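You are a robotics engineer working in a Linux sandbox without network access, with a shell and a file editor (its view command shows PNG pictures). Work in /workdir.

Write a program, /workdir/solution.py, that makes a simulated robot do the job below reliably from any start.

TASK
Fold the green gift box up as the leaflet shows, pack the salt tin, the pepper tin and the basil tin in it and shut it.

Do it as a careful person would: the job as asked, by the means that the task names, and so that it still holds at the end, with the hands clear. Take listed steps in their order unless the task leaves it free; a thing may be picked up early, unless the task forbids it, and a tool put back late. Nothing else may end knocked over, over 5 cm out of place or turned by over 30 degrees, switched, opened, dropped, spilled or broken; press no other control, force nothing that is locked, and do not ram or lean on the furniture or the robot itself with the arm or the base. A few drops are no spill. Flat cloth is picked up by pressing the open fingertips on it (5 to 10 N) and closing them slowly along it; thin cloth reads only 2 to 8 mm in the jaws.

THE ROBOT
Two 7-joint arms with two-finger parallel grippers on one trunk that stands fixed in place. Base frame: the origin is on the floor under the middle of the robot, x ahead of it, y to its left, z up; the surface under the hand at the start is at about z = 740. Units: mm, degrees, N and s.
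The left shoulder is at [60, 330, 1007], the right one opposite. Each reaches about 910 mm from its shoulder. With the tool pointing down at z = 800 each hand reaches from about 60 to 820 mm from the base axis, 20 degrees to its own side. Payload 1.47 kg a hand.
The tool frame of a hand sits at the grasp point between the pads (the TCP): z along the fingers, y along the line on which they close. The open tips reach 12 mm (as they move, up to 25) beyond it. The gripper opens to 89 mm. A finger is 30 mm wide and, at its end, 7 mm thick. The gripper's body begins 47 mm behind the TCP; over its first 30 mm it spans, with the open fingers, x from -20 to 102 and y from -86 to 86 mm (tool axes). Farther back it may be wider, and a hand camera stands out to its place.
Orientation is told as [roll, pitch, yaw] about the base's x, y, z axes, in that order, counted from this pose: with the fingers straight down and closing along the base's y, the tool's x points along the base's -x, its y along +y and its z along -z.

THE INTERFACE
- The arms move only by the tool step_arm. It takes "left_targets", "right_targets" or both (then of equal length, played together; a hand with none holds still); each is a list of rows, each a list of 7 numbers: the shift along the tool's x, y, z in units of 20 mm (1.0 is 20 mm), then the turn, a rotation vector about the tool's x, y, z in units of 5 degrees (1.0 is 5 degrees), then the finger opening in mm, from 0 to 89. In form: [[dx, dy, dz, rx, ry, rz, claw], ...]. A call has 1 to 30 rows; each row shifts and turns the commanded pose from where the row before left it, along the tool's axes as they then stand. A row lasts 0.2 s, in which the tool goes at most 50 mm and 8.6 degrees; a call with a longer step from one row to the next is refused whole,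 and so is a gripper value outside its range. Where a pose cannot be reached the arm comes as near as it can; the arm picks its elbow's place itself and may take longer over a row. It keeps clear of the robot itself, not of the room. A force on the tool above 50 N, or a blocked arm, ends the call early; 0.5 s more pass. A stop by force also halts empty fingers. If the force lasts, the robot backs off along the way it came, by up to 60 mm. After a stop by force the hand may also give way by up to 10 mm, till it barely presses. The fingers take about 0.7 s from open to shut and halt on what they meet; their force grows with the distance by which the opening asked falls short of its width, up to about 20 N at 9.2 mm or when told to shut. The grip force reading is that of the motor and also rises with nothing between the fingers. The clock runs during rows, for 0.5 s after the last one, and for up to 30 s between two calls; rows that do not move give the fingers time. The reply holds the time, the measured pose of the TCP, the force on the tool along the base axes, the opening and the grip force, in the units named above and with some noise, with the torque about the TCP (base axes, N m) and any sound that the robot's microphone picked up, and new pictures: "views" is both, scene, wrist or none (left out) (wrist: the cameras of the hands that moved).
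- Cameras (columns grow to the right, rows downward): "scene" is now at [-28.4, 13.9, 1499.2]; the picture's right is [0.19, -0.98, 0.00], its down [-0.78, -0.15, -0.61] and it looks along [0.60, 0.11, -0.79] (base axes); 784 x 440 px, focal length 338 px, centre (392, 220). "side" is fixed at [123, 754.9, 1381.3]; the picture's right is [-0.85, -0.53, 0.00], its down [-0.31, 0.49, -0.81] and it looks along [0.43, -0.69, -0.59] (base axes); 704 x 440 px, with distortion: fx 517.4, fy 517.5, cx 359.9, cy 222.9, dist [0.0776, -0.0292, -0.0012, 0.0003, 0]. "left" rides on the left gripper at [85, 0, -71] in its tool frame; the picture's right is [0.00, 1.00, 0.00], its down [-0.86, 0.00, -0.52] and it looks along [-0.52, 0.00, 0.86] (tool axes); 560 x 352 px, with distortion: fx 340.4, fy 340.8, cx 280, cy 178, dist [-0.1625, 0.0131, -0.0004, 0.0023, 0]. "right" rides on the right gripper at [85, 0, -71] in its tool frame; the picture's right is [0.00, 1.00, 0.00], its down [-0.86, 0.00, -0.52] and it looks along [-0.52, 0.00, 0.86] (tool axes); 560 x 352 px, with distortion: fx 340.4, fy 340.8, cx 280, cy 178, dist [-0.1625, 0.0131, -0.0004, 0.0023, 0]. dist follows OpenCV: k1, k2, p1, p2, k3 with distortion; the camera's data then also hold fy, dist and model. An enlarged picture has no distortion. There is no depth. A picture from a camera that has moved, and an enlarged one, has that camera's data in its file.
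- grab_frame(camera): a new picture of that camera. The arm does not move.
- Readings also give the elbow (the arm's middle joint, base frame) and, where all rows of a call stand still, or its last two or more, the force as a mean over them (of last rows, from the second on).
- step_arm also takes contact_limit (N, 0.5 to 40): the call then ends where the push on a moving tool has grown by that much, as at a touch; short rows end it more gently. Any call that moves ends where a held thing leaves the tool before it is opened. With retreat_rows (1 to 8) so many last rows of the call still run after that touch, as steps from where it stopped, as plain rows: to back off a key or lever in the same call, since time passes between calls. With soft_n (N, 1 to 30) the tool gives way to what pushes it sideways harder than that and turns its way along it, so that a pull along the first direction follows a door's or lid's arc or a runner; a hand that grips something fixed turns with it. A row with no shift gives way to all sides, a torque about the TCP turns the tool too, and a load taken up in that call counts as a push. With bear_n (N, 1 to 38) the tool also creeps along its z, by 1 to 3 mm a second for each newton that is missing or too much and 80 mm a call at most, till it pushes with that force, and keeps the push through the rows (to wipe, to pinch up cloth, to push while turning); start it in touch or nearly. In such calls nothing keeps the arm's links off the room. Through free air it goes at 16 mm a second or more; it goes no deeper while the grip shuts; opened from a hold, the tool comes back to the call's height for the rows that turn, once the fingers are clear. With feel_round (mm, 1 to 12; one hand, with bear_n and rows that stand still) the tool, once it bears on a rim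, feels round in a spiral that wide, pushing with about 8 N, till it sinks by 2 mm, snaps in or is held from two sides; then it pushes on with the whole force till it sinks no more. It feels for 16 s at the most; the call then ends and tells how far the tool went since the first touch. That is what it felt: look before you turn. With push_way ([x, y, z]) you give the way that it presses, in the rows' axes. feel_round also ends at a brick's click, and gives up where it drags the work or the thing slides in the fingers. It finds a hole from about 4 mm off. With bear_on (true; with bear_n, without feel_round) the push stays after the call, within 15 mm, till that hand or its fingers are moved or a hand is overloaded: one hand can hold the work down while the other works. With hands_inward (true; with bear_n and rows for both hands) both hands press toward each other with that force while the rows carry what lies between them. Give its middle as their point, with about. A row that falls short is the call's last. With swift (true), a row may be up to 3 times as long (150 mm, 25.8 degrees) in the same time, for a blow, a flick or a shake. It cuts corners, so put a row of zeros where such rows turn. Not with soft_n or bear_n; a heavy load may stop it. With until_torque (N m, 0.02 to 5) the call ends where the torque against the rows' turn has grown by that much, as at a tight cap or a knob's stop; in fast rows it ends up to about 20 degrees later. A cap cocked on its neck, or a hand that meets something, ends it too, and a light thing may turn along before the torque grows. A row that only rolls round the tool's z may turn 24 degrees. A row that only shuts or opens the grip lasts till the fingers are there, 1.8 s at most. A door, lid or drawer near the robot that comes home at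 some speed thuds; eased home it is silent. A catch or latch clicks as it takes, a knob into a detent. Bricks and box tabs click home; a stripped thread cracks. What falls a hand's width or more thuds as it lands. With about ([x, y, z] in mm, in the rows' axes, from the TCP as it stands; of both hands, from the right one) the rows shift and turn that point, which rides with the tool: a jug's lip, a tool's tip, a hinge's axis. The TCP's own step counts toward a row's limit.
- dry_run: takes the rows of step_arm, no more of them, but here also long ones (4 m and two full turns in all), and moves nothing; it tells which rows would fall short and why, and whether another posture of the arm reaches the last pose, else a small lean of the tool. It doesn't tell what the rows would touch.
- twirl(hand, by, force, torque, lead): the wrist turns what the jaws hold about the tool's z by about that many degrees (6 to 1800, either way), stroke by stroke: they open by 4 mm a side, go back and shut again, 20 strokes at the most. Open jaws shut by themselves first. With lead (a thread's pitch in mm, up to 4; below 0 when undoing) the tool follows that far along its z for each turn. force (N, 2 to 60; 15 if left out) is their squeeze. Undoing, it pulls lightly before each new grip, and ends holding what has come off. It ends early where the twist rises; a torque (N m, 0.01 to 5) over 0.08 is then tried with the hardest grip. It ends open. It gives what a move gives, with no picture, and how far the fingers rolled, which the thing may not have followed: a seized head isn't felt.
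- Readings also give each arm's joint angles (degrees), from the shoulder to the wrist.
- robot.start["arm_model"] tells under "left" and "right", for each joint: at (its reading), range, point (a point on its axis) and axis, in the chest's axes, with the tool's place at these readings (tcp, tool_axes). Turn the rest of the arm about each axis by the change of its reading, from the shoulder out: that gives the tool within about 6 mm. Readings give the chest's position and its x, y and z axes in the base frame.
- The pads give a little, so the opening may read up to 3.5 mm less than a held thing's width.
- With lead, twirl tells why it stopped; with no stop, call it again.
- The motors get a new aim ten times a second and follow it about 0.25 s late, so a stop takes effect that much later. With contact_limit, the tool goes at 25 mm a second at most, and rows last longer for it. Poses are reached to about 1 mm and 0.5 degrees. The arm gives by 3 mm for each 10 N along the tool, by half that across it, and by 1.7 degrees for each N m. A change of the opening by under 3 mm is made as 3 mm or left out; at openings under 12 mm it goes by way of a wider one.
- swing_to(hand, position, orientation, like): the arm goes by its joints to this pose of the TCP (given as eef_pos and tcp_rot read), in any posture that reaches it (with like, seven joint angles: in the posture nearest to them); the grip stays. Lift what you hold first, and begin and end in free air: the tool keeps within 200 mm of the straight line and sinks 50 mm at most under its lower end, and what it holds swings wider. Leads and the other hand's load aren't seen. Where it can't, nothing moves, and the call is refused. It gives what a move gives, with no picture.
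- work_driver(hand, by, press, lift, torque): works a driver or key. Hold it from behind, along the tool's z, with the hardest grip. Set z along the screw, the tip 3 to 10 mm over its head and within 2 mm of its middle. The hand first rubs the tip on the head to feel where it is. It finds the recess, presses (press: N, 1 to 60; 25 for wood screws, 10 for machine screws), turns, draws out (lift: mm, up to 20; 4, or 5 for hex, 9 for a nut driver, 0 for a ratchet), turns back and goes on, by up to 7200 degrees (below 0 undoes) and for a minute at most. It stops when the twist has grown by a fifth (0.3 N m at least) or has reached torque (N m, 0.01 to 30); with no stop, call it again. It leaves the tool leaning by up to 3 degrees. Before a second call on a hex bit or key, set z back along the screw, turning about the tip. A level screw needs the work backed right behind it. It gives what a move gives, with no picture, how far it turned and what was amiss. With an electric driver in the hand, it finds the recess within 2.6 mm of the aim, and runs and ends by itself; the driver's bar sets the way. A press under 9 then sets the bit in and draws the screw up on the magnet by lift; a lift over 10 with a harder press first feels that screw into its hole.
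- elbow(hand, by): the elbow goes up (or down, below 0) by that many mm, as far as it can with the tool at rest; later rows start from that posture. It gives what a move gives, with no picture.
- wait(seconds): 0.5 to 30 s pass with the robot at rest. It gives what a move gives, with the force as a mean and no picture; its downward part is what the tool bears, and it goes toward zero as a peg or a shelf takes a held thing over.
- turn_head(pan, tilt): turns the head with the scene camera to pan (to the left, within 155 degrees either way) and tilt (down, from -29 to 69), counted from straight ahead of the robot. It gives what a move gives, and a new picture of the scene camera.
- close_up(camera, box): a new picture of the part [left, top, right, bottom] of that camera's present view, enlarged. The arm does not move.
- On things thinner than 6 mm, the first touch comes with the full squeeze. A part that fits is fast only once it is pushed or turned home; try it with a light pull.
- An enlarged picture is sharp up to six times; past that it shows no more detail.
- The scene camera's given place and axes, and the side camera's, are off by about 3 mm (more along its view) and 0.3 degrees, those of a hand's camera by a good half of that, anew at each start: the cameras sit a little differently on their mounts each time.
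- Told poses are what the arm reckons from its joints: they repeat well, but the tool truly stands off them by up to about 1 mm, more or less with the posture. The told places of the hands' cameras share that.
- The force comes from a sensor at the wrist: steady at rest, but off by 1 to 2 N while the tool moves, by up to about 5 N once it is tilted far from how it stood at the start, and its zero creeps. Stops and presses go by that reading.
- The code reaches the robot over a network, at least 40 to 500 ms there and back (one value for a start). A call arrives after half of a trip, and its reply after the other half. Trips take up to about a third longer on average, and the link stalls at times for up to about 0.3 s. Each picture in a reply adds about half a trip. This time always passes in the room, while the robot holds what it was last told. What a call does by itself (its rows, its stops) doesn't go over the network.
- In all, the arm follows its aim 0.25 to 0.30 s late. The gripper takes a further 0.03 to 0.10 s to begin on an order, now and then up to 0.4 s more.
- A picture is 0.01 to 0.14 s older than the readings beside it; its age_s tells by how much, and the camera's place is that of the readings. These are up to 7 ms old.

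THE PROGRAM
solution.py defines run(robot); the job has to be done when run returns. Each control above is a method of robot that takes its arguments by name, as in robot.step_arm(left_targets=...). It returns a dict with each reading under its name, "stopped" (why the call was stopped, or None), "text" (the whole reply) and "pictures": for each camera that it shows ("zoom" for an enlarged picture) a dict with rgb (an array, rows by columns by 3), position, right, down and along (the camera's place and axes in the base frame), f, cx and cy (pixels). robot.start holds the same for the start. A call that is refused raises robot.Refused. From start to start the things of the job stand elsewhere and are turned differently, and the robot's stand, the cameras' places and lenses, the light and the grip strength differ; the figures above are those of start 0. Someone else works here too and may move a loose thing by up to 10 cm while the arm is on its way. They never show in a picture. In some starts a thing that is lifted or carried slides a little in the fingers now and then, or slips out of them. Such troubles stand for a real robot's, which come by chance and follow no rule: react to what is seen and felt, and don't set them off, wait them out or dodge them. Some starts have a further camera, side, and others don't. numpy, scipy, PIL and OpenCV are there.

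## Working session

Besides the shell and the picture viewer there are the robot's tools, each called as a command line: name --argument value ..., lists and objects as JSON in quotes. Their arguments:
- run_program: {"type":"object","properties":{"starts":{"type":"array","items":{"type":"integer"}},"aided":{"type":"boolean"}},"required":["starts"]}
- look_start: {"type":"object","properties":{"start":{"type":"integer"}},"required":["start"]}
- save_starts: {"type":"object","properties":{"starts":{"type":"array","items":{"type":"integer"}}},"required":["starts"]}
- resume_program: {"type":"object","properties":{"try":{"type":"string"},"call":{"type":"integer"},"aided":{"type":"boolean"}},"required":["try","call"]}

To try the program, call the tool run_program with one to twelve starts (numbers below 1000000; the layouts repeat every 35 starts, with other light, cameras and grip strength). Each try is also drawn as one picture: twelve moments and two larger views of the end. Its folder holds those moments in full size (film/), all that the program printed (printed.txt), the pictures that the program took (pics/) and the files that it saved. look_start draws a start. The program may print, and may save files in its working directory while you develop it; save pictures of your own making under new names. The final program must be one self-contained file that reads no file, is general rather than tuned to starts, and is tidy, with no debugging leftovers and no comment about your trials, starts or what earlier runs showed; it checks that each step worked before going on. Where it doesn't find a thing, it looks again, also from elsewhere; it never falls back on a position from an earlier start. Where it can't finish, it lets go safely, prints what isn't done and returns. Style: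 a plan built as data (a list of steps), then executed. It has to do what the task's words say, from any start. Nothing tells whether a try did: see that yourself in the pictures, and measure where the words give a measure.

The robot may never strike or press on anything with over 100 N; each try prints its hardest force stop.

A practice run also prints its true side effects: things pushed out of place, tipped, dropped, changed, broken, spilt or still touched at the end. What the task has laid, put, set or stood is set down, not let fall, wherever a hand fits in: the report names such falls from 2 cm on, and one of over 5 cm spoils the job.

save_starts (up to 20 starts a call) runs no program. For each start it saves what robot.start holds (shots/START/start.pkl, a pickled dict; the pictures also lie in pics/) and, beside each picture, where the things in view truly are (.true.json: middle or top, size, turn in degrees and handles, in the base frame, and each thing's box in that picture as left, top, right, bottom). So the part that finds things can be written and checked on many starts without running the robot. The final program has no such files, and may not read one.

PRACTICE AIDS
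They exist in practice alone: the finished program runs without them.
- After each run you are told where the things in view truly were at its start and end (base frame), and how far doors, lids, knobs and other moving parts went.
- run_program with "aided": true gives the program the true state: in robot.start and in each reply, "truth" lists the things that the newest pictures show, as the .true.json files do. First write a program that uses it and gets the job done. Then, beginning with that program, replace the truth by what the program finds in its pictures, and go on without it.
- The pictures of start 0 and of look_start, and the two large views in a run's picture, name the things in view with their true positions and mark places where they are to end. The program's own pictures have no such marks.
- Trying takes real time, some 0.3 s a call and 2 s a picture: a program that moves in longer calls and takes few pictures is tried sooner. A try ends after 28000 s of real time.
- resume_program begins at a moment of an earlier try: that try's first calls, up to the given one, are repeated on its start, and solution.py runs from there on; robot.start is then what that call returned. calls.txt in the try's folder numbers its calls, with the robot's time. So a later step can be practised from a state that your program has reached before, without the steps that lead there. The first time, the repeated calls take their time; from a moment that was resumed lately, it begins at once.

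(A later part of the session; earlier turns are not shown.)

```bash
cd /workdir; cat src/c_arms.py src/d_job.py
```

```text
# ---------------------------------------------------------------- arms

ONE_CARD, DOUBLE_WALL, ONE_TIN = (1.2, 6), (6, 14), (35, 45)


class Pose(namedtuple("Pose", "point axes gap")):
    """A place of the TCP, the tool's axes and the finger opening."""

    def moved(self, offset):
        return self._replace(point=self.point + offset)

    def backed(self, distance):
        return self.moved(-self.axes[:, 2] * distance)

    def opened(self, gap):
        return self._replace(gap=gap)


def tip_pose(tip, axes, gap=0):
    """The pose that has the middle between the fingertips at a point."""
    return Pose(tip - axes[:, 2] * tip_reach(gap), axes, gap)


def from_shoulder(hand, point):
    return vec(point[0] - 60, point[1] + SIGN[hand] * 330, 0)


def table_pose(hand, point, axes, gap):
    """Fingers with their lowest corner at a point's height, leant in where it is far to reach."""
    outward = from_shoulder(hand, point)
    axes = turn_about(np.cross(outward, Z), np.clip((norm(outward) - 680) / 6, 0, 14)) @ axes
    return tip_pose(point + Z * (abs(axes[2, :2]) @ (16, gap / 2 + 6.5)), axes, gap)


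class Arms:
    """Moves the hands through poses given in the base frame."""

    REST_JOINTS = [-75.0, 45.0, 85.0, 130.0, -45.0, 65.0, -90.0]

    def __init__(self, robot):
        self.robot = robot
        self.reading = dict(robot.start)
        self.clicks = 0
        self.opening = dict.fromkeys(HANDS, 30)
        self.aim = {hand: self.measured(hand, min(self.gap(hand), 89)) for hand in HANDS}

    def call(self, control, **arguments):
        try:
            reply = getattr(self.robot, control)(**arguments)
        except self.robot.Refused as refusal:
            raise Trouble(f"{control} was refused: {refusal}") from None
        self.reading.update(reply)
        self.clicks += reply["text"].count("click")
        return reply

    def gap(self, hand):
        return max(float(self.reading[f"{hand}_finger_gap"]), 0.0)

    def force(self, hand):
        return vec(*self.reading[f"{hand}_wrist_force"])

    def measured(self, hand, gap):
        """Where the hand is, less what the arm gives under its load."""
        axes = from_rpy(*self.reading[f"{hand}_tcp_rot"])
        give = axes @ (axes.T @ self.force(hand) * (0.15, 0.15, 0.3))
        return Pose(vec(*self.reading[f"{hand}_eef_pos"]) - give, axes, gap)

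    def path(self, hand, poses, step=40):
        """The poses with rows of at most step mm and 8 degrees between them."""
        rows, last = [], self.aim[hand]
        for pose in poses:
            shift = pose.point - last.point
            turn = Rotation.from_matrix(last.axes.T @ pose.axes).as_rotvec()
            count = max(1, int(np.ceil(max(norm(shift) / step, np.degrees(norm(turn)) / 8))))
            rows += [Pose(last.point + shift * t, last.axes @ Rotation.from_rotvec(turn * t).as_matrix(), pose.gap)
                     for t in np.arange(1, count + 1) / count]
            last = pose
        return rows

    def targets(self, hand, poses):
        rows, last = [], self.aim[hand]
        for pose in poses:
            shift = last.axes.T @ (pose.point - last.point)
            turn = Rotation.from_matrix(last.axes.T @ pose.axes).as_rotvec(degrees=True)
            rows.append([float(value) for value in (*shift / 20, *turn / 5, np.clip(pose.gap, 0, 89))])
            last = pose
        return rows

    def play(self, poses, step=40, loose=False, **options):
        """Moves hands together, each through its list of poses; tells whether a touch ended it.

        A call that falls a little short of a row is taken up again, a few times at most.
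        """
        for _ in range(6):
            paths = {hand: self.path(hand, way, step) for hand, way in poses.items()}
            length = max(map(len, paths.values()))
            paths = {hand: path + path[-1:] * (length - len(path)) for hand, path in paths.items()}
            rows = {f"{hand}_targets": self.targets(hand, path[:30]) for hand, path in paths.items()}
            reply = self.call("step_arm", **rows, **options)
            stop = reply["stopped"] or ""
            short = re.search(r"\(row (\d+):.*short by ([\d.]+) mm and ([\d.]+)", reply["text"])
            ended = re.search(r"row (\d+)", stop) or short
            done = int(ended[1]) if ended else min(length, 30)
            for hand, path in paths.items():
                last = path[done - 1]
                self.aim[hand] = self.measured(hand, last.gap) if ended or "bear_n" in options else last
            if "as much as was asked" in stop:
                return True
            if stop and "held thing" not in stop:
                raise Trouble(stop)
            if done == length and not stop:
                if not short or max(float(short[2]), float(short[3])) < 8:
                    return False
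                break
            poses = {hand: path[done - bool(stop):] for hand, path in paths.items()}
        if not loose:
            raise Trouble("a pose is out of reach")
        return False

    def move(self, hand, *poses, **options):
        return self.play({hand: poses}, **options)

    def shift(self, hand, offset, **options):
        return self.move(hand, self.aim[hand].moved(offset), **options)

    def grip(self, hand, gap):
        self.move(hand, *[self.aim[hand].opened(gap)] * 3)

    def check_hold(self, hand, thickness):
        if not thickness[0] <= self.gap(hand) <= thickness[1]:
            raise Trouble(f"the {hand} hand has no proper hold")

    def slide_on(self, hand, pose, thickness=ONE_CARD):
        """Slides the open fingers over something as far as a pose, and shuts them on it."""
        self.opening[hand] = self.aim[hand].gap
        if self.move(hand, pose.opened(self.opening[hand]), step=20, contact_limit=6):
            raise Trouble(f"the {hand} hand met something on its way")
        self.grip(hand, pose.gap)
        self.wait(0.5)
        self.check_hold(hand, thickness)

    def take(self, hand, pose, gap, run_in, height, thickness=ONE_CARD):
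        self.approach(hand, pose.backed(run_in).opened(gap), height)
        self.slide_on(hand, pose, thickness)

    def release(self, hand, gap, run_out):
        self.grip(hand, gap)
        self.move(hand, self.aim[hand].backed(run_out), loose=True)

    def hold_down(self, hand, pose, force, height):
        self.approach(hand, pose.moved(Z * 15), height)
        if not self.move(hand, pose.moved(-Z * 8), contact_limit=3):
            raise Trouble(f"the {hand} hand found nothing to hold down")
        self.press(hand, force, rows=2, bear_on=True)

    def bend(self, hand, pose_at, start, top, end, dwell=8):
        """Takes a flap along its arc to top, lets the crease set, and follows it as it springs back."""
        try:
            self.move(hand, *map(pose_at, span(start, top, 8)), step=12)
            self.wait(dwell)
        finally:
            reached = min(span(end, top, 2), key=lambda angle: norm(pose_at(angle).point - self.aim[hand].point))
            self.move(hand, *map(pose_at, span(reached, end, 10)), step=15)

    def press(self, hand, force, rows=5, **options):
        down = (self.aim[hand].axes.T @ -Z).tolist()
        self.move(hand, *[self.aim[hand]] * rows, bear_n=force, push_way=down, **options)

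    def wait(self, seconds):
        self.call("wait", seconds=seconds)

    def lift(self, hand, height):
        rise = TABLE_Z + height - self.aim[hand].point[2]
        if rise > 1:
            self.shift(hand, Z * rise, loose=True)

    def approach(self, hand, pose, height):
        """Goes to a pose from above, travelling at least height over the table."""
        self.lift(hand, height)
        if pose.point[2] < TABLE_Z + height:
            self.move(hand, pose.moved(Z * (TABLE_Z + height - pose.point[2])), loose=True)
        self.move(hand, pose)

    def reaches(self, hand, *poses):
        reply = self.call("dry_run", **{f"{hand}_targets": self.targets(hand, poses)})
        return "fall short" not in reply["text"]

    def rest(self, *hands):
        """Takes the hands up and out of the head's view, each arm in its home posture."""
        for hand in hands:
            pose = Pose(vec(440, -SIGN[hand] * 340, TABLE_Z + 280), from_rpy(0, 0, -SIGN[hand] * 50),
                        self.aim[hand].gap)
            if norm(pose.point - self.aim[hand].point) > 1:
                self.lift(hand, 280)
                self.move(hand, pose, loose=True)
                self.call("swing_to", hand=hand, position=pose.point.tolist(),
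                          orientation=to_rpy(pose.axes), like=self.REST_JOINTS)
                self.aim[hand] = pose


Stance = namedtuple("Stance", "origin axes")


def rolled(place, hand, angle, pivot):
    """The box rolled about a line that runs along v, pivot mm out on a hand's side."""
    turn = turn_about(place.axes @ Y, SIGN[hand] * angle)
    point = place.points((SIGN[hand] * pivot, 0, 0))
    return Stance(point + turn @ (place.origin - point), turn @ place.axes)


class Side:
    """The box frame as one hand uses it, mirrored so that u grows toward that hand's side."""

    def __init__(self, hand, box):
        self.origin, self.axes = box.origin, box.axes * (SIGN[hand], 1, 1)

    def way(self, u, v, z):
        return self.axes @ vec(u, v, z)

    def tool(self, along, camera_side):
        return tool_axes(self.axes @ along, self.axes @ camera_side)

    def lean(self, turn=0, out=0, back=0):
        """Fingers down with the camera toward the robot, turned inward, then leant out and back."""
        along = -vec(tan(out), tan(back), 1)
        axis = np.cross(-Z, along) / norm(along)
        tilt = turn_about(axis, np.degrees(np.arcsin(norm(axis)))) if norm(axis) > 1e-6 else np.eye(3)
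        return self.tool(along, tilt @ vec(-sin(turn), -cos(turn), 0))

    def pose(self, tip, axes, gap=0, facing=None):
        """The fingertips' middle at tip, or their corner that stands out toward facing."""
        point = self.origin + self.axes @ np.asarray(tip, float)
        if facing is not None:
            corner = np.clip(8 * axes.T @ self.way(*facing), -1, 1)
            point = point - axes @ (corner * (15.5, gap / 2 + 6, 0))
        return tip_pose(point, axes, gap)


# ---------------------------------------------------------------- what is known of the job

def angle_limits(name):
    return (-45, 100) if name == "lid" else (-10, 115)


class Job:
    """The arms, and the state of the table, the box and the tins as last seen."""

    def __init__(self, robot):
        self.arms = Arms(robot)
        self.head = None
        self.head_error = np.zeros(3), np.eye(3)
        self.calibrated = False
        self.table = self.place = None
        self.angles = dict.fromkeys(PANELS, 0.0)
        self.loose = set()
        self.overbend = {}
        self.latched = set()
        self.tins = {}
        self.packed = []

    def side(self, hand):
        return Side(hand, self.place)

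    def head_view(self, points):
        """An enlarged picture from the head that takes in the points."""
        pixels = self.head.project(np.asarray(points, float))
        low, high = np.maximum(pixels.min(0), 0), np.minimum(pixels.max(0), self.head.size)
        reply = self.arms.call("close_up", camera="scene", box=[int(edge) for edge in (*low, *high)])
        return View(reply["pictures"]["zoom"], *self.head_error)

    def hand_view(self, hand):
        self.arms.wait(0.5)
        return View(self.arms.call("grab_frame", camera=hand)["pictures"][hand])

    def table_view(self):
        front, left, right = self.table
        return self.head_view([(x, y, TABLE_Z) for x in (front - 70, front + 560) for y in (left + 30, right - 30)])

    def box_view(self, place):
        frames = panel_frames(place, self.angles)
        corners = np.vstack([PANELS[name].outline @ turn.T + shift for name, (turn, shift) in frames.items()])
        return self.head_view(np.vstack([corners + (50, 50, 40), corners - (50, 50, 0)]))

    def other_views(self):
        """Pictures of the table from the hands' cameras, for what the head does not see."""
        for x, y, hand in itertools.product((330, 560), (60, 300), HANDS):
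            self.arms.move(hand, Pose(vec(x, -SIGN[hand] * y, TABLE_Z + 300), from_rpy(0, 0, -SIGN[hand] * 10), 89))
            view = self.hand_view(hand)
            self.arms.rest(hand)
            yield view

    def sightings(self):
        """Views of the box, each with a rough place: where it was, then wherever it turns up."""
        if self.place:
            yield self.box_view(self.place), self.place
        for _ in range(2):
            place = search_box(self.table_view(), self.table, self.angles)
            yield self.box_view(place), place
        for view in self.other_views():
            yield view, search_box(view, self.table, self.angles)

    def look(self, moved=()):
        """Measures the box's place and the creases just moved; other loose ones may have crept."""
        self.loose |= set(moved)
        free = {name: angle_limits(name) if name in moved else (angle - 12, angle + 12)
                for name, angle in self.angles.items() if name in self.loose}
        for view, rough in self.sightings():
            match = BoxMatch(view)
            place, angles = fit_box(match, rough, self.angles, free)
            if match.agreement(place, angles) > 0.6 and apart(place, rough) < 40:
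                self.place, self.angles = place, angles
                return
        raise Trouble("the box is not seen as expected")

    def find_tins(self, tins):
        """Finds tins on the table; those that are hidden are sought with the hands' cameras."""
        region = (self.table.front - 10, self.table.front + 520, self.table.right - 10, self.table.left + 10)
        view = self.table_view()
        for tin in tins:
            place = spot_tin(view, tin, region)
            if place:
                around = place.points(TIN_CORNERS * (4, 2.3, 1))
                place = fit_tin(self.head_view(around), tin, place)
            self.tins[tin] = place or self.seek_tin(tin, region)

    def seek_tin(self, tin, region):
        for view in self.other_views():
            place = spot_tin(view, tin, region)
            place = place and fit_tin(view, tin, place)
            if place:
                return place
        raise Trouble(f"the {tin} tin is nowhere on the table")

    def top_angle(self, name, first, goal):
        """How far to bend a crease: a set angle at first, then more by what it fell short."""
        if name in self.overbend and self.angles[name] > 0.7 * goal:
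            first = self.overbend[name] + (goal - self.angles[name]) / 0.6
        self.overbend[name] = min(first, 168)
        return self.overbend[name]


def survey(job):
    arms = job.arms
    arms.rest(*HANDS)
    job.head = View(arms.call("turn_head", pan=0, tilt=54)["pictures"]["scene"])
    job.table = find_table(job.head_view([(x, y, TABLE_Z) for x in (210, 840) for y in (-550, 550)]))
    job.look()
    job.find_tins(TINS)


def calibrate(job):
    """Takes the head camera's mounting error out.

    Each hand's camera sees the flat blank from two opposite sides, which cancels its own
    error; the head camera is then shifted and turned till it agrees with their mean.
    """
    arms, seen = job.arms, []
    for hand in HANDS:
        for yaws in ((0,), (90, 180)):
            for yaw in yaws:
                axes = from_rpy(0, 0, -SIGN[hand] * yaw)
                arms.move(hand, Pose(job.place.points((0, 25, 225)) + axes[:, 0] * 70, axes, 0), loose=True)
            seen.append(fit_box(BoxMatch(job.hand_view(hand)), job.place, job.angles, {})[0])
        arms.rest(hand)
    job.look()
    true = Place(*np.mean(seen, 0))
    if np.ptp(seen, axis=0).max() > 16 or apart(true, job.place) > 22:
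        raise Trouble("the cameras disagree about the blank")
    turn = turn_about(Z, true.yaw - job.place.yaw)
    shift = true.origin + turn @ (job.head.position - job.place.origin) - job.head.position
    error = true.origin - job.place.origin
    job.table = Table(*(job.table + error[[0, 1, 1]]))
    job.head_error, job.place, job.calibrated = (shift, turn), true, True
```

```bash
cd /workdir; cat src/f_fold.py
```

```text
# ---------------------------------------------------------------- front wall, back wall and ears

def fold_front(job):
    """Gets a fingertip under the jutting front wall and bends it over while the floor is held."""
    arms, holder, side = job.arms, job.side(LEFT), job.side(RIGHT)

    def pose_at(angle):
        along, inward = vec(0, -cos(angle), sin(angle)), vec(0, sin(angle), cos(angle))
        if angle < 56:
            edge = vec(35, -54, CARD / 2) + along * 62.5 - inward * CARD / 2
            return side.pose(edge + 24 * vec(0, sin(25), -cos(25)), side.lean(90, 12, -25),
                             facing=(0, cos(25), sin(25)))
        tip = vec(35, -54, CARD / 2) + along * np.interp(angle, (55, 90), (40, 50)) - inward * CARD / 2
        return side.pose(tip, side.lean(90, 12, np.interp(angle, (55, 110), (-35, -17))), facing=Y)

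    start = max(0, job.angles["front"] - 20) if job.angles["front"] > 45 else 0
    arms.hold_down(LEFT, holder.pose((15, 25, CARD), holder.lean(90, 20, 25), facing=-Z), 22, 120)
    arms.approach(RIGHT, pose_at(start).moved(side.way(0, -18, -9)), 60)
    arms.move(RIGHT, pose_at(start).moved(-Z * 9), step=10)
    arms.bend(RIGHT, pose_at, start, job.top_angle("front", 150, 88), 60)
    arms.rest(RIGHT)
    arms.shift(LEFT, Z * 25, step=6)


def front_grip(side, wall=90, out=30):
    """The grip on the front wall, from above and leant out to the hand's side."""
    up = vec(0, -cos(wall), sin(wall))
    return side.pose(vec(38, -54, CARD / 2) + up * 33, side.tool(-up * cos(out) - X * sin(out), -X))


def hold_front(job, hand, goal=None, out=30):
    """Takes the front wall, sets it upright and slides the box by it to a place."""
    arms = job.arms
    arms.take(hand, front_grip(job.side(hand), job.angles["front"], out), 40, 55, 140)
    job.place = goal or job.table.work
    arms.move(hand, front_grip(job.side(hand), 90, out).moved(Z), front_grip(job.side(hand), 90, out), step=15)
    arms.check_hold(hand, ONE_CARD)


def centre_box(job):
    """Brings the box back to its place if it has been moved."""
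    if apart(job.place, job.table.work) > 25 or abs(wrap(job.place.yaw)) > 8:
        hand = nearer_hand(job.place)
        hold_front(job, hand, out=0)
        job.arms.release(hand, 30, 70)
        job.arms.rest(hand)
        job.look()


def lid_hinge(wall, pull=0):
    """Where the lid's crease is, as (v, z), with the back wall at an angle."""
    return vec(54 + 63 * cos(wall) - pull, CARD / 2 + 63 * sin(wall))


def wing_grip(side, hinge, slope, skew):
    """The grip on a flat lid wing from the side, skewed toward the lid's top; the lid rises at slope."""
    along = vec(0, cos(slope), sin(slope))
    return side.pose(vec(88, *hinge) + along * 55, side.tool(-X * cos(skew) - along * sin(skew), along))


def upright_grip(side, wall, lid, skew=30):
    return wing_grip(side, lid_hinge(wall), wall + lid, skew)


def hold_wing(job, hand):
    job.arms.take(hand, upright_grip(job.side(hand), job.angles["back"], job.angles["lid"]), 85, 87, 230)


def lift_back(job):
    """Rolls the box so that a wing comes off the table, takes it, and draws the back wall up."""
    arms, wall, lid = job.arms, job.angles["back"], job.angles["lid"]
    hold_front(job, LEFT, job.table.flat, out=0)

    def side(hand, roll):
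        return Side(hand, rolled(job.place, LEFT, roll, 135))

    grip = upright_grip(side(RIGHT, 28), wall, lid, 0)
    arms.approach(RIGHT, grip.backed(87).opened(60), 200)
    arms.call("elbow", hand=RIGHT, by=100)
    arms.move(LEFT, *[front_grip(side(LEFT, roll), out=0) for roll in span(4, 28, 4)])
    arms.check_hold(LEFT, ONE_CARD)
    arms.slide_on(RIGHT, grip)
    way = [(28 - 22 * t, vec(-54 + 171 * cos(16.4 * t), CARD / 2 + 171 * sin(16.4 * t)), 28 * t)
           for t in np.linspace(0.15, 1, 7)]
    way += [(6, vec(v, 49.6), slope) for v, slope in ((104, 31), (98, 36), (94, 44), (91, 52))]
    way += [(max(0, 18.5 - angle / 4), lid_hinge(angle, 2.5) + (0, 1), angle + 8) for angle in range(56, 105, 6)]
    way = [row for row in way if row[2] >= wall]
    arms.play({LEFT: [front_grip(side(LEFT, roll), out=0) for roll, _, _ in way],
               RIGHT: [wing_grip(side(RIGHT, roll), hinge, slope, 0) for roll, hinge, slope in way]}, step=15)
    arms.check_hold(RIGHT, ONE_CARD)
    arms.grip(RIGHT, 13)
    arms.move(RIGHT, upright_grip(job.side(RIGHT), 104, 8).opened(13))
    arms.grip(RIGHT, 0)
    arms.check_hold(RIGHT, ONE_CARD)
    arms.release(LEFT, 30, 50)
    arms.shift(LEFT, job.side(LEFT).way(200, -60, 40))


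def fold_back(job):
    arms = job.arms
    if job.angles["back"] < 55:
        lift_back(job)
    else:
        hold_wing(job, RIGHT)
    side = job.side(RIGHT)
    arms.bend(RIGHT, lambda wall: upright_grip(side, wall, np.interp(wall, (104, 140), (8, 4))),
              104, job.top_angle("back", 142, 80), 90, dwell=20)
    arms.check_hold(RIGHT, ONE_CARD)
    arms.release(RIGHT, 70, 87)


def fold_ear(job, hand, wall, first_top):
    """Sweeps an ear inward with the shut fingers; the back one is reached from under the wing."""
    arms, side, name = job.arms, job.side(hand), f"{hand} {wall} ear"
    toward, stand = (1, job.angles["back"]) if wall == "back" else (-1, 90)
    up, inward = vec(0, toward * cos(stand), sin(stand)), vec(0, -toward * sin(stand), cos(stand))

    def pose_at(angle):
        along, facing = X * cos(angle) + inward * sin(angle), inward * cos(angle) - X * sin(angle)
        u, v, _ = vec(85, toward * 54, 0) + up * 20 + along * 36 - facing * CARD / 2
        axes = (side.lean(30, np.interp(angle, (20, 50), (50, 35)), -22) if wall == "back"
                else side.lean(90, 8, np.interp(angle, (0, 90, 130), (-12, 0, 8))))
        return side.pose((u, v, 20), axes, facing=facing)

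    start, aside = (-25, side.way(60, 0, 30)) if wall == "back" else (-48, 0)
    arms.approach(hand, pose_at(start).moved(aside), 170)
    arms.bend(hand, pose_at, start, job.top_angle(name, first_top, 88), 70)
    arms.shift(hand, side.way(30, 0, 0))
    arms.shift(hand, side.way(50, 0, 90))


EAR_RANGE = (78, 100)


def fold_ears(job, hand):
    hold_front(job, OTHER[hand])
    for wall, first_top in (("back", 156), ("front", 148)):
        if job.angles[f"{hand} {wall} ear"] < EAR_RANGE[0]:
            fold_ear(job, hand, wall, first_top)
    job.arms.rest(hand)
    job.arms.release(OTHER[hand], 30, 75)


# ---------------------------------------------------------------- the double side walls

SIDE_HINGE = vec(88.3, 0, CARD / 2)


def side_finger(side, point, facing, lean, gap, back=0):
    """The upper finger's leading edge at a point, the hand leant outward and toward the robot."""
    upper, shaft = vec(-cos(lean), 0, sin(lean)), vec(sin(lean), 0, cos(lean))
    tip = point - upper * (gap / 2 + 6.5 * (upper @ facing > 0)) + shaft * 16 * sin(back) + Y * (4 + 0.6 * back)
    return side.pose(tip, side.lean(0, lean) @ turn_about(Y, -back), gap)


def lifting(side, angle):
    """Shut fingers under the far end of the whole side, which stands at an angle."""
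    along, inward = vec(cos(angle), 0, sin(angle)), vec(-sin(angle), 0, cos(angle))
    end = SIDE_HINGE + along * 131 - inward * CARD / 2
    tip = end - 27 * (vec(sin(45), 0, cos(45)) if angle < 45 else along)
    return side_finger(side, tip, inward, np.interp(angle, (45, 80), (45, 60)), 0)


def curling(side, angle):
    """One finger keeps the outer wall upright while the other turns the inner wall in by angle."""
    top = np.interp(angle, (0, 80), (0, 66))
    along, inward = vec(-sin(angle), 0, cos(angle)), vec(-cos(angle), 0, -sin(angle))
    tip = (SIDE_HINGE + Z * 63 + vec(-sin(top), 0, cos(top)) * 6.9
           + along * np.interp(angle, (90, 170), (36, 46)) - inward * CARD / 2)
    lean = min(60, 90 - angle / 2)
    gap = (89.6 - tip[0]) / cos(lean) if angle >= 60 else 70
    return side_finger(side, tip, inward, lean, gap, np.interp(angle, (100, 160), (0, 30)))


def straddling(side, u):
    """Wide open fingers about a creased side that has sprung back, the lower one at u."""
    return side_finger(side, vec(u - 62.2, 0, 100), -Z, 45, 88)


def wall_grip(side, gap=0, height=22):
    return side.pose((85, 22, height), side.lean(0, 0, -30), gap)


def hold_wall(job, hand):
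    job.arms.take(hand, wall_grip(job.side(hand)), 30, 75, 200, DOUBLE_WALL)


def raise_side(job, hand, held_at):
    """Stands a side up. To get under a flat one, the other hand, holding at held_at, tilts the box."""
    arms, side, holder = job.arms, job.side(hand), OTHER[hand]
    if job.angles[f"{hand} outer"] > 35:
        arms.approach(hand, straddling(side, 140).moved(side.way(40, 0, 40)), 200)
        arms.move(hand, straddling(side, 140), straddling(side, 90), curling(side, 100), step=15)
        return
    start = min(max(15, job.angles[f"{hand} outer"] - 10), 20)
    arms.approach(hand, lifting(side, start).moved(side.way(25, 0, 8)), 140)
    arms.move(holder, *[held_at(Side(holder, rolled(job.place, holder, roll, 89))) for roll in (3, 6, 9, 11)])
    arms.move(hand, lifting(side, start), step=15)
    arms.move(holder, *[held_at(Side(holder, rolled(job.place, holder, roll, 89))) for roll in (8, 4, 0)])
    arms.move(hand, *[lifting(side, angle) for angle in span(20, 90, 5)])
    arms.move(hand, *[curling(side, angle) for angle in (0, 0, *span(0, 100, 10))], step=10)


def curl(job, hand, start, end):
    job.arms.move(hand, *[curling(job.side(hand), angle) for angle in span(start, end, 8)], step=10)


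def leave_sprung(job, hand):
    side = job.side(hand)
    job.arms.move(hand, straddling(side, 90), straddling(side, 140), step=20)
    job.arms.shift(hand, side.way(50, 0, 60))


def crease_side(job, hand):
    """Creases a side's three folds, so that it stays up and can be taken again from above."""
    hold_front(job, OTHER[hand])
    raise_side(job, hand, front_grip)
    curl(job, hand, 100, 168)
    job.arms.wait(3)
    curl(job, hand, 168, 100)
    leave_sprung(job, hand)
    job.angles.update({f"{hand} outer": 50, f"{hand} top": 50, f"{hand} inner": 45})
    job.arms.rest(hand)
    job.arms.release(OTHER[hand], 30, 75)


def press_home(job, hand):
    """Curls the inner wall in and presses the double wall down till both its tabs have clicked."""
    arms, side = job.arms, job.side(hand)
    for _ in range(3):
        wanted = arms.clicks + 2
        curl(job, hand, 100, 172)
        arms.move(hand, *[wall_grip(side, 9.5, 25)] * 3, step=4)
        for force in (14, 20, 25, 30, 35):
            arms.press(hand, force)
            if arms.clicks >= wanted:
                break
        arms.grip(hand, 14)
        arms.press(hand, 27, rows=6)
        arms.move(hand, wall_grip(side, 14), step=4)
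        if arms.clicks >= wanted:
            break
        curl(job, hand, 172, 100)
    else:
        leave_sprung(job, hand)
        raise Trouble(f"the {hand} wall's tabs did not click")
    arms.release(hand, 26, 100)
    home = ["front", "back"] + [name for name in PANELS if name.startswith(hand) and "wing" not in name]
    job.angles.update(dict.fromkeys(home, 90))
    job.loose -= set(home)
    job.latched.add(hand)


def latch_first_side(job, hand):
    """The other hand holds a wing, and sets the back wall upright before the side closes over its ear."""
    arms, holder = job.arms, OTHER[hand]
    centre_box(job)
    hold_wing(job, holder)
    arms.move(holder, upright_grip(job.side(holder), 79, 6), step=8)
    raise_side(job, hand, lambda side: upright_grip(side, 79, 6))
    curl(job, hand, 100, 165)
    curl(job, hand, 165, 100)
    arms.move(holder, upright_grip(job.side(holder), 91, 2), step=5)
    arms.check_hold(holder, ONE_CARD)
    press_home(job, hand)
    arms.rest(hand)
    arms.release(holder, 70, 87)


def latch_second_side(job, hand):
    centre_box(job)
    hold_wall(job, OTHER[hand])
    raise_side(job, hand, wall_grip)
    press_home(job, hand)
    job.arms.rest(hand)
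    job.arms.release(OTHER[hand], 26, 100)


def bend_lid_back(job, hand):
    """Bends the lid back, out of the way of the hands."""
    arms = job.arms
    centre_box(job)
    side = job.side(hand)
    hold_wall(job, OTHER[hand])
    hold_wing(job, hand)
    top = job.top_angle("lid", -40, -16)
    arms.bend(hand, lambda lid: upright_grip(side, 90, lid), job.angles["lid"], top, -16, dwell=3)
    arms.release(hand, 60, 87)
    arms.rest(hand)
    arms.release(OTHER[hand], 26, 100)
```

```bash
cd /workdir; cat src/g_lid.py src/h_plan.py; cat dev/hook.py dev/build.py dev/tr.sh dev/sub.py
```

```text
# ---------------------------------------------------------------- the lid's flaps

LID_HINGE = vec(0, 52.5, 64)


def lid_axes(angle):
    """Along the lid and its inward normal, at an angle that is 0 upright and 90 shut."""
    return vec(0, -sin(angle), cos(angle)), vec(0, -cos(angle), -sin(angle))


def tuck_grip(side, lid, tuck, out):
    """The grip on the tuck flap from its free edge, the fingertips out mm from its crease."""
    along, flap = lid_axes(lid)[0], lid_axes(lid + tuck)[0]
    return side.pose(LID_HINGE + X * 25 + along * 105 + flap * out, side.tool(-flap - X * tan(22), -X))


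def fold_wing(job, hand):
    """Sweeps a wing inward with level fingers while the other hand holds the lid by its top."""
    arms, holder, lid = job.arms, OTHER[hand], job.angles["lid"]
    centre_box(job)
    side = job.side(hand)
    along, inward = lid_axes(lid)

    def pose_at(angle):
        flap, facing = X * cos(angle) + inward * sin(angle), inward * cos(angle) - X * sin(angle)
        tip = LID_HINGE + X * 77 + along * 60 + flap * 38 - facing * CARD / 2
        return side.pose(tip, side.tool(-X, along), facing=facing)

    arms.take(holder, tuck_grip(job.side(holder), lid, 0, -6), 50, 82, 0)
    arms.approach(hand, pose_at(-22).moved(side.way(50, 0, 0)), 230)
    arms.bend(hand, pose_at, -22, job.top_angle(f"{hand} wing", 149, 90), 70)
    arms.shift(hand, side.way(70, 0, 0))
    arms.rest(hand)
    arms.release(holder, 40, 82)


def fold_tuck(job, hand):
    arms, holder = job.arms, OTHER[hand]
    centre_box(job)
    side, other, lid, start = job.side(hand), job.side(holder), job.angles["lid"], job.angles["tuck"]
    top = min(job.top_angle("tuck", 118, 62), 130)

    def pose_at(angle):
        return tuck_grip(side, np.interp(angle, (max(start, 30), top), (lid, 93 - top)), angle, 20)

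    arms.hold_down(holder, other.pose((85.5, -10, 65.6), other.lean(20, 35), facing=-Z), 18, 160)
    arms.take(hand, pose_at(start), 50, 55, 250)
    arms.bend(hand, pose_at, start, top, 65, dwell=3)
    arms.release(hand, 40, 55)
    job.angles["tuck"] = 60
    arms.rest(hand)
    arms.shift(holder, Z * 25, step=6)


# ---------------------------------------------------------------- packing

PITCH = 12
TIN_SLOTS = (-50, 50, 0)


def pack_tin(job, tin):
    """Sets a tin down near the box's middle, where the hand has room, and pushes it to its slot."""
    arms = job.arms
    centre_box(job)
    job.find_tins([name for name in TINS if name not in job.packed])
    hand = nearer_hand(job.tins[tin])
    grip = tin_grip(hand, job.tins[tin], PITCH)
    if not arms.reaches(hand, grip.backed(100), grip):
        park_tin(job, tin, job.place.points([(u, v, 0) for u in span(-190, 190, 25) for v in span(-250, 300, 25)]))
    pick_tin(job, hand, tin, PITCH)
    side, slot = job.side(hand), SIGN[hand] * TIN_SLOTS[len(job.packed)]
    way = np.sign(slot)

    def inside(u, height, gap=0, v=2):
        return side.pose((u, v, height), side.lean(0, 0, -PITCH), 40).opened(gap)

    def entry(u, gap):
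        """The way in from the hand's own side, past the wing, over the wall and down."""
        return inside(210, 89, gap, -23), inside(u, 89, gap, -23), inside(u, 54, gap, -1)

    arms.approach(hand, entry(25 * way, 28)[0], 60)
    arms.check_hold(hand, ONE_TIN)
    arms.move(hand, *entry(25 * way, 28)[1:], step=25)
    set_down(arms, hand, inside(25 * way, 9), 44)
    if slot:
        arms.move(hand, inside(25 * way, 45, 44), inside(-12 * way, 45), inside(-12 * way, 45))
        arms.move(hand, inside(-12 * way, 12), contact_limit=4)
        arms.move(hand, inside(slot - 30 * way, 12), inside(15 * way, 12), step=8)
    arms.move(hand, *entry(15 * way, arms.aim[hand].gap)[::-1], step=25)


def tin_packed(job, tin):
    job.look()
    x, y, _ = job.place
    spot = spot_tin(job.box_view(job.place), tin, (x - 55, x + 55, y - 85, y + 85), CARD)
    if spot:
        job.packed.append(tin)
    return bool(spot)


# ---------------------------------------------------------------- shutting

def lid_fingers(side, lid, radius, lean=0, gap=89):
    """One finger on the lid's back, radius from its crease, and the other toward the robot."""
    along, inward = lid_axes(lid)
    tip = LID_HINGE - X * 20 + along * radius + inward * 0.5 - vec(0, cos(lean), sin(lean)) * gap / 2
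    return side.pose(tip, side.lean(90, 0, -lean), gap)


def lid_pinch(side, lid, tuck):
    """The fingers squeezing the lid and its tuck flap toward each other like a V."""
    (along, inward), (flap, under) = lid_axes(lid), lid_axes(lid + tuck)
    across = along * (105 - 72) + flap * 40 - (under + inward) * 0.5
    return lid_fingers(side, lid, 72, np.degrees(np.arctan2(-across[2], -across[1])), norm(across))


def shut_lid(job, hand):
    """Tips the lid forward, bends the tuck flap in behind the front wall, and presses the lid home.

    The other hand's fingertip keeps the box from sliding, first in front of it, then behind it.
    """
    arms, helper = job.arms, OTHER[hand]
    centre_box(job)
    side, other = job.side(hand), job.side(helper)
    front_stop = other.pose((58, -55.3, 54), other.lean(65, 62, -45), facing=Y)
    back_stop = other.pose((50, 55.3, 35), other.lean(115, 55, 35), facing=-Y)

    def off(stop, u, v):
        return stop.moved(other.way(u, v, u / 9))

    def tipping(lid):
        return lid_fingers(side, lid, np.interp(lid, (-30, 0, 50), (104, 94, 72)), np.interp(lid, (30, 55), (0, -12)))

    start = min(job.angles["lid"] - 14, 40)
    arms.approach(helper, off(front_stop, 60, -25), 150)
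    arms.move(helper, off(front_stop, 0, -25), front_stop, step=12)
    arms.approach(hand, tipping(start), 250)
    arms.move(hand, *map(tipping, span(start, 55, 5)), step=12)
    arms.move(helper, off(front_stop, 0, -25), off(front_stop, 90, -35), off(back_stop, 90, 20), off(back_stop, 0, 20))
    arms.move(helper, back_stop, step=8)
    arms.move(hand, *[lid_fingers(side, 55, 72, -12, gap) for gap in span(89, 66, 3.2)])
    arms.move(hand, *[lid_pinch(side, 55, tuck) for tuck in (*span(61, 116, 7), 116)], step=12)
    arms.move(hand, *[lid_pinch(side, lid, 116) for lid in (58, 61, 61, 64, 67, 67)], step=12)
    arms.move(hand, *[lid_fingers(side, 67, 72, 36 * (1 - t), 42 + 28 * t) for t in np.linspace(0, 1, 10)])
    arms.move(hand, *[lid_fingers(side, lid, 76, gap=70) for lid in span(68, 91, 2)], step=12)
    arms.wait(3)
    arms.move(hand, *[lid_fingers(side, lid, 76, gap=70) for lid in (88, 84, 78, 70, 60)], step=12)
    job.angles.update({"lid": 90, "tuck": 90})
    arms.move(helper, off(back_stop, 0, 20), off(back_stop, 90, 20))


# ---------------------------------------------------------------- the plan

Step = namedtuple("Step", "name action check arguments", defaults=[()])
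TRIES = 4


def stands(ranges):
    """A check that looks whether each named crease stands within its (low, high) angles."""
    def check(job, *_):
        job.look(ranges)
        return all(low <= job.angles[name] <= high for name, (low, high) in ranges.items())
    return check


def ears_stand(job, hand):
    return stands({f"{hand} {wall} ear": EAR_RANGE for wall in ("front", "back")})(job)


def side_creased(job, hand):
    job.look([f"{hand} {part}" for part in ("outer", "top", "inner")])
    return job.angles[f"{hand} outer"] > 35


def side_latched(job, hand):
    if hand in job.latched:
        job.look(["lid"])
    else:
        side_creased(job, hand)
    return hand in job.latched


PLAN = [
    Step("find the blank and the tins", survey, lambda job: len(job.tins) == len(TINS)),
    Step("move tins out of the way", make_room, room_made),
    Step("turn the blank square", shift_blank, blank_placed, ("flat",)),
    Step("check the head camera against the hands'", calibrate, lambda job: job.calibrated),
    Step("pull the blank to the edge", shift_blank, blank_placed, ("edge",)),
    Step("fold the front wall up", fold_front, stands({"front": (76, 105)})),
    Step("fold the back wall up", fold_back, stands({"back": (72, 100), "lid": (-45, 45)})),
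    Step("fold the left ears in", fold_ears, ears_stand, (LEFT,)),
    Step("fold the right ears in", fold_ears, ears_stand, (RIGHT,)),
    Step("fold the right side up", crease_side, side_creased, (RIGHT,)),
    Step("fold the left side up and latch it", latch_first_side, side_latched, (LEFT,)),
    Step("open the lid wide", bend_lid_back, stands({"lid": (-30, -8)}), (RIGHT,)),
    Step("latch the right side", latch_second_side, side_latched, (RIGHT,)),
    Step("fold the lid's right wing", fold_wing, stands({"right wing": (85, 110)}), (RIGHT,)),
    Step("fold the lid's left wing", fold_wing, stands({"left wing": (85, 110)}), (LEFT,)),
    Step("fold the tuck flap", fold_tuck, stands({"tuck": (50, 95), "lid": (-45, 0)}), (RIGHT,)),
    *[Step(f"pack the {tin} tin", pack_tin, tin_packed, (tin,)) for tin in TINS],
    Step("shut the lid", shut_lid, stands({"lid": (86, 100), "tuck": (-10, 115)}), (LEFT,)),
]


def let_go(arms):
    """Sets down or lets go of whatever is held, and draws the hands back along their fingers."""
    for hand in HANDS:
        arms.aim[hand] = aim = arms.measured(hand, arms.aim[hand].gap)
        holding = arms.gap(hand) > aim.gap + ONE_CARD[0]
        if holding and arms.gap(hand) > ONE_TIN[0]:
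            arms.shift(hand, Z * (TABLE_Z + 20 - aim.point[2]), contact_limit=3, loose=True)
        if holding:
            arms.grip(hand, arms.opening[hand])
    for hand in HANDS:
        if arms.aim[hand].point[2] < TABLE_Z + 260:
            arms.move(hand, arms.aim[hand].backed(85), step=15, loose=True)


def worked(job, step):
    """Takes the hands clear and checks a step; None where that cannot be seen."""
    for _ in range(2):
        try:
            job.arms.rest(*HANDS)
            return step.check(job, *step.arguments)
        except Trouble as trouble:
            print(f"Could not check '{step.name}': {trouble}")
    return None


def carry_out(job, step):
    """Does a step, and again from what is then seen, till its check holds."""
    for _ in range(TRIES):
        try:
            step.action(job, *step.arguments)
        except Trouble as trouble:
            print(f"Trouble in '{step.name}': {trouble}")
            with contextlib.suppress(Trouble):
                let_go(job.arms)
        outcome = worked(job, step)
        if outcome is None or outcome:
            return bool(outcome)
    return False


def run(robot):
    job = Job(robot)
    for number, step in enumerate(PLAN):
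        if not carry_out(job, step):
            print("Not done: " + "; ".join(left.name for left in PLAN[number:]))
            return
    print("The box is folded, packed and shut.")


# ================================================================ DEV HOOK (never in the final program)
import pickle, time, traceback
FIRST, LAST = globals().get("FIRST", 0), globals().get("LAST", 99)
TRUE_NAMES = {"front": "front wall", "back": "back wall", "lid": "lid", "tuck": "tuck flap"}
for _s in HANDS:
    TRUE_NAMES.update({f"{_s} front ear": f"{_s} front ear", f"{_s} back ear": f"{_s} back ear", f"{_s} outer": f"{_s} outer wall",
                       f"{_s} top": f"{_s} wall top", f"{_s} inner": f"{_s} inner wall", f"{_s} wing": f"{_s} lid wing"})
SHORT = {n: "".join(w[0] for w in n.split()) if " " in n else n[:2] for n in TRUE_NAMES}
LOG = open("trace.txt", "w")
TRUTH, FRESH, COUNT = {}, set(), [0]
def log(*a): print(*a, file=LOG, flush=True)
def note(rep):
    if rep.get("truth"):
        FRESH.clear()
    for t in rep.get("truth") or []:
        n = t["name"].replace("green gift box ", "").replace("green gift box", "box"); TRUTH[n] = t; FRESH.add(n)
def true_place():
    t = TRUTH.get("box"); return t and Place(*t["centre"][:2], wrap(t["yaw"] + 90))
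def true_angles(): return {n: TRUTH[k]["now"] for n, k in TRUE_NAMES.items() if k in TRUTH and "now" in TRUTH[k]}
def r1(v): return np.round(np.array(v, float), 1).tolist()
_call = Arms.call
def call(self, control, **k):
    COUNT[0] += 1
    if COUNT[0] > globals().get("MAX_CALLS", 1100) or (self.reading.get("time_s") or 0) > 2000: raise SystemExit("dev limit")
    try: rep = _call(self, control, **k)
    except Trouble as e:
        log(f"  [{COUNT[0]}] {control} REFUSED {e}"); raise
    note(rep)
    st = [f.name for f in traceback.extract_stack()[:-1] if f.name not in ("call", "play", "move", "run", "carry_out", "worked", "<module>", "shift", "_run_code", "_run_module_as_main")][-2:]
    hs = [h for h in HANDS if f"{h}_targets" in k or k.get("hand") == h]
    ex = [l[max(0, l.find("(row")):][:110] for l in rep["text"].split("\n") if "short" in l or "heard" in l]
    if control in ("step_arm", "swing_to", "wait", "elbow"):
        ta = true_angles()
        log(f"  [{COUNT[0]}] t={rep.get('time_s')} {'/'.join(st)} " + " ".join(
            f"{h[0].upper()} p={np.round(rep[h+'_eef_pos']).astype(int).tolist()} F={np.round(rep[h+'_wrist_force']).astype(int).tolist()} g={rep[h+'_finger_gap']}" + (f" q={np.round(rep[h+'_joint angles']).astype(int).tolist()}" if hs else "") for h in (hs or HANDS)),
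            (rep["stopped"] or "")[:60], *ex, "|", " ".join(f"{SHORT[n]}={a:.0f}" for n, a in ta.items() if abs(a) > 1.5 and TRUE_NAMES[n] in FRESH),
            ("@%d,%d,%d" % true_place()) if "box" in FRESH else "")
    else: log(f"  [{COUNT[0]}] {control}", *ex)
    return rep
Arms.call = call
_look = Job.look
LOOKS = []
def look(self, moved=()):
    t0 = time.process_time(); before = (self.place and tuple(self.place), dict(self.angles), set(self.loose))
    try: _look(self, moved)
    finally:
        tp, ta = true_place(), true_angles()
        LOOKS.append(dict(call=COUNT[0], before=before, moved=list(moved), place=tuple(self.place), angles=dict(self.angles), tp=tp and tuple(tp), ta=ta,
                          err=self.head_error, fresh=set(FRESH)))
        pickle.dump(LOOKS, open("looks.pkl", "wb"))
        log(f"LOOK [{COUNT[0]}] {r1(self.place)} err={tp and r1([self.place.x-tp.x, self.place.y-tp.y, wrap(self.place.yaw-tp.yaw)])}",
            " ".join(f"{SHORT[n]}={self.angles[n]:.0f}/{ta.get(n, np.nan):.0f}{'' if TRUE_NAMES[n] in FRESH else '?'}" for n in TRUE_NAMES if n in self.loose), f"{time.process_time()-t0:.1f}s")
Job.look = look
_fit_tin = fit_tin
def fit_tin(view, tin, near):
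    p = _fit_tin(view, tin, near); t = TRUTH.get(tin + " tin")
    log(f"TIN {tin} {p and r1(p)} err={p and t and r1([p.x-t['centre'][0], p.y-t['centre'][1], wrap(p.yaw-t['yaw'],180)])}")
    return p
def run(robot):
    note(robot.start); job = Job(robot)
    if FIRST:
        state = pickle.loads(STATE); job.__dict__.update(state)
        job.table, job.place = Table(*job.table), Place(*job.place); job.tins = {k: v and Place(*v) for k, v in job.tins.items()}
        job.head = View(job.arms.call("grab_frame", camera="scene")["pictures"]["scene"])
        COUNT[0] += OFFSET
    states = {}
    for number, step in enumerate(PLAN):
        if not FIRST <= number <= LAST + 1: continue
        st = {k: v for k, v in job.__dict__.items() if k not in ("arms", "head")}
        st.update(table=job.table and tuple(job.table), place=job.place and tuple(job.place), tins={k: v and tuple(v) for k, v in job.tins.items()})
        states[number] = (COUNT[0], pickle.dumps(st)); pickle.dump(states, open("states.pkl", "wb"))
        if number > LAST: break
        log(f"STEP {number} {step.name} (call {COUNT[0]}) table={job.table and r1(job.table)}")
        if not carry_out(job, step):
            print("Not done:", number, step.name); log("FAILED"); return
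    tp = true_place(); log("TINS", [r1(tp.local(TRUTH[t + " tin"]["centre"])) for t in TINS], {SHORT[k]: round(v) for k, v in true_angles().items()})
    log("END", COUNT[0]); print("ok", COUNT[0])
"""build.py            final program
build.py dev [LAST]                dev hook, from the start
build.py dev LAST RUN FIRST        dev hook, resumed at step FIRST of RUN (prints the call to resume from)"""
import sys, glob, pickle
s = "".join(open(f).read() for f in sorted(glob.glob("/workdir/src/*.py")))
a = sys.argv[1:]
if a:
    if len(a) > 1: s += f"\nLAST = {a[1]}\n"
    if len(a) > 2:
        d = glob.glob(f"/workdir/runs/{a[2]}*")[0]
        call, st = pickle.load(open(d + "/states.pkl", "rb"))[int(a[3])]
        s += f"FIRST, OFFSET, STATE = {a[3]}, {call}, {st!r}\n"; print("resume", d.split("/")[-1], call)
    s += open("/workdir/dev/hook.py").read()
open("/workdir/solution.py", "w").write(s); compile(s, "solution.py", "exec")
#!/bin/bash
# tr.sh RUN [pattern] [width] [lines]: summary of a run's trace
for d in /workdir/runs/$1*; do echo "== $(basename $d)"; grep -E "${2:-^[A-Z]|REFUSED|short|heard}" $d/trace.txt | cut -c1-${3:-190} | head -${4:-60}; done
def sub(p,a,b,n=1):
    p='/workdir/src/'+p if '/' not in p else p
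    s=open(p).read(); assert a in s,(p,a); open(p,'w').write(s.replace(a,b) if n==0 else s.replace(a,b,n))
def between(p,a,b,new):
    p='/workdir/src/'+p; s=open(p).read(); i=s.index(a); j=s.index(b,i) if b else len(s); open(p,'w').write(s[:i]+new+s[j:])
```

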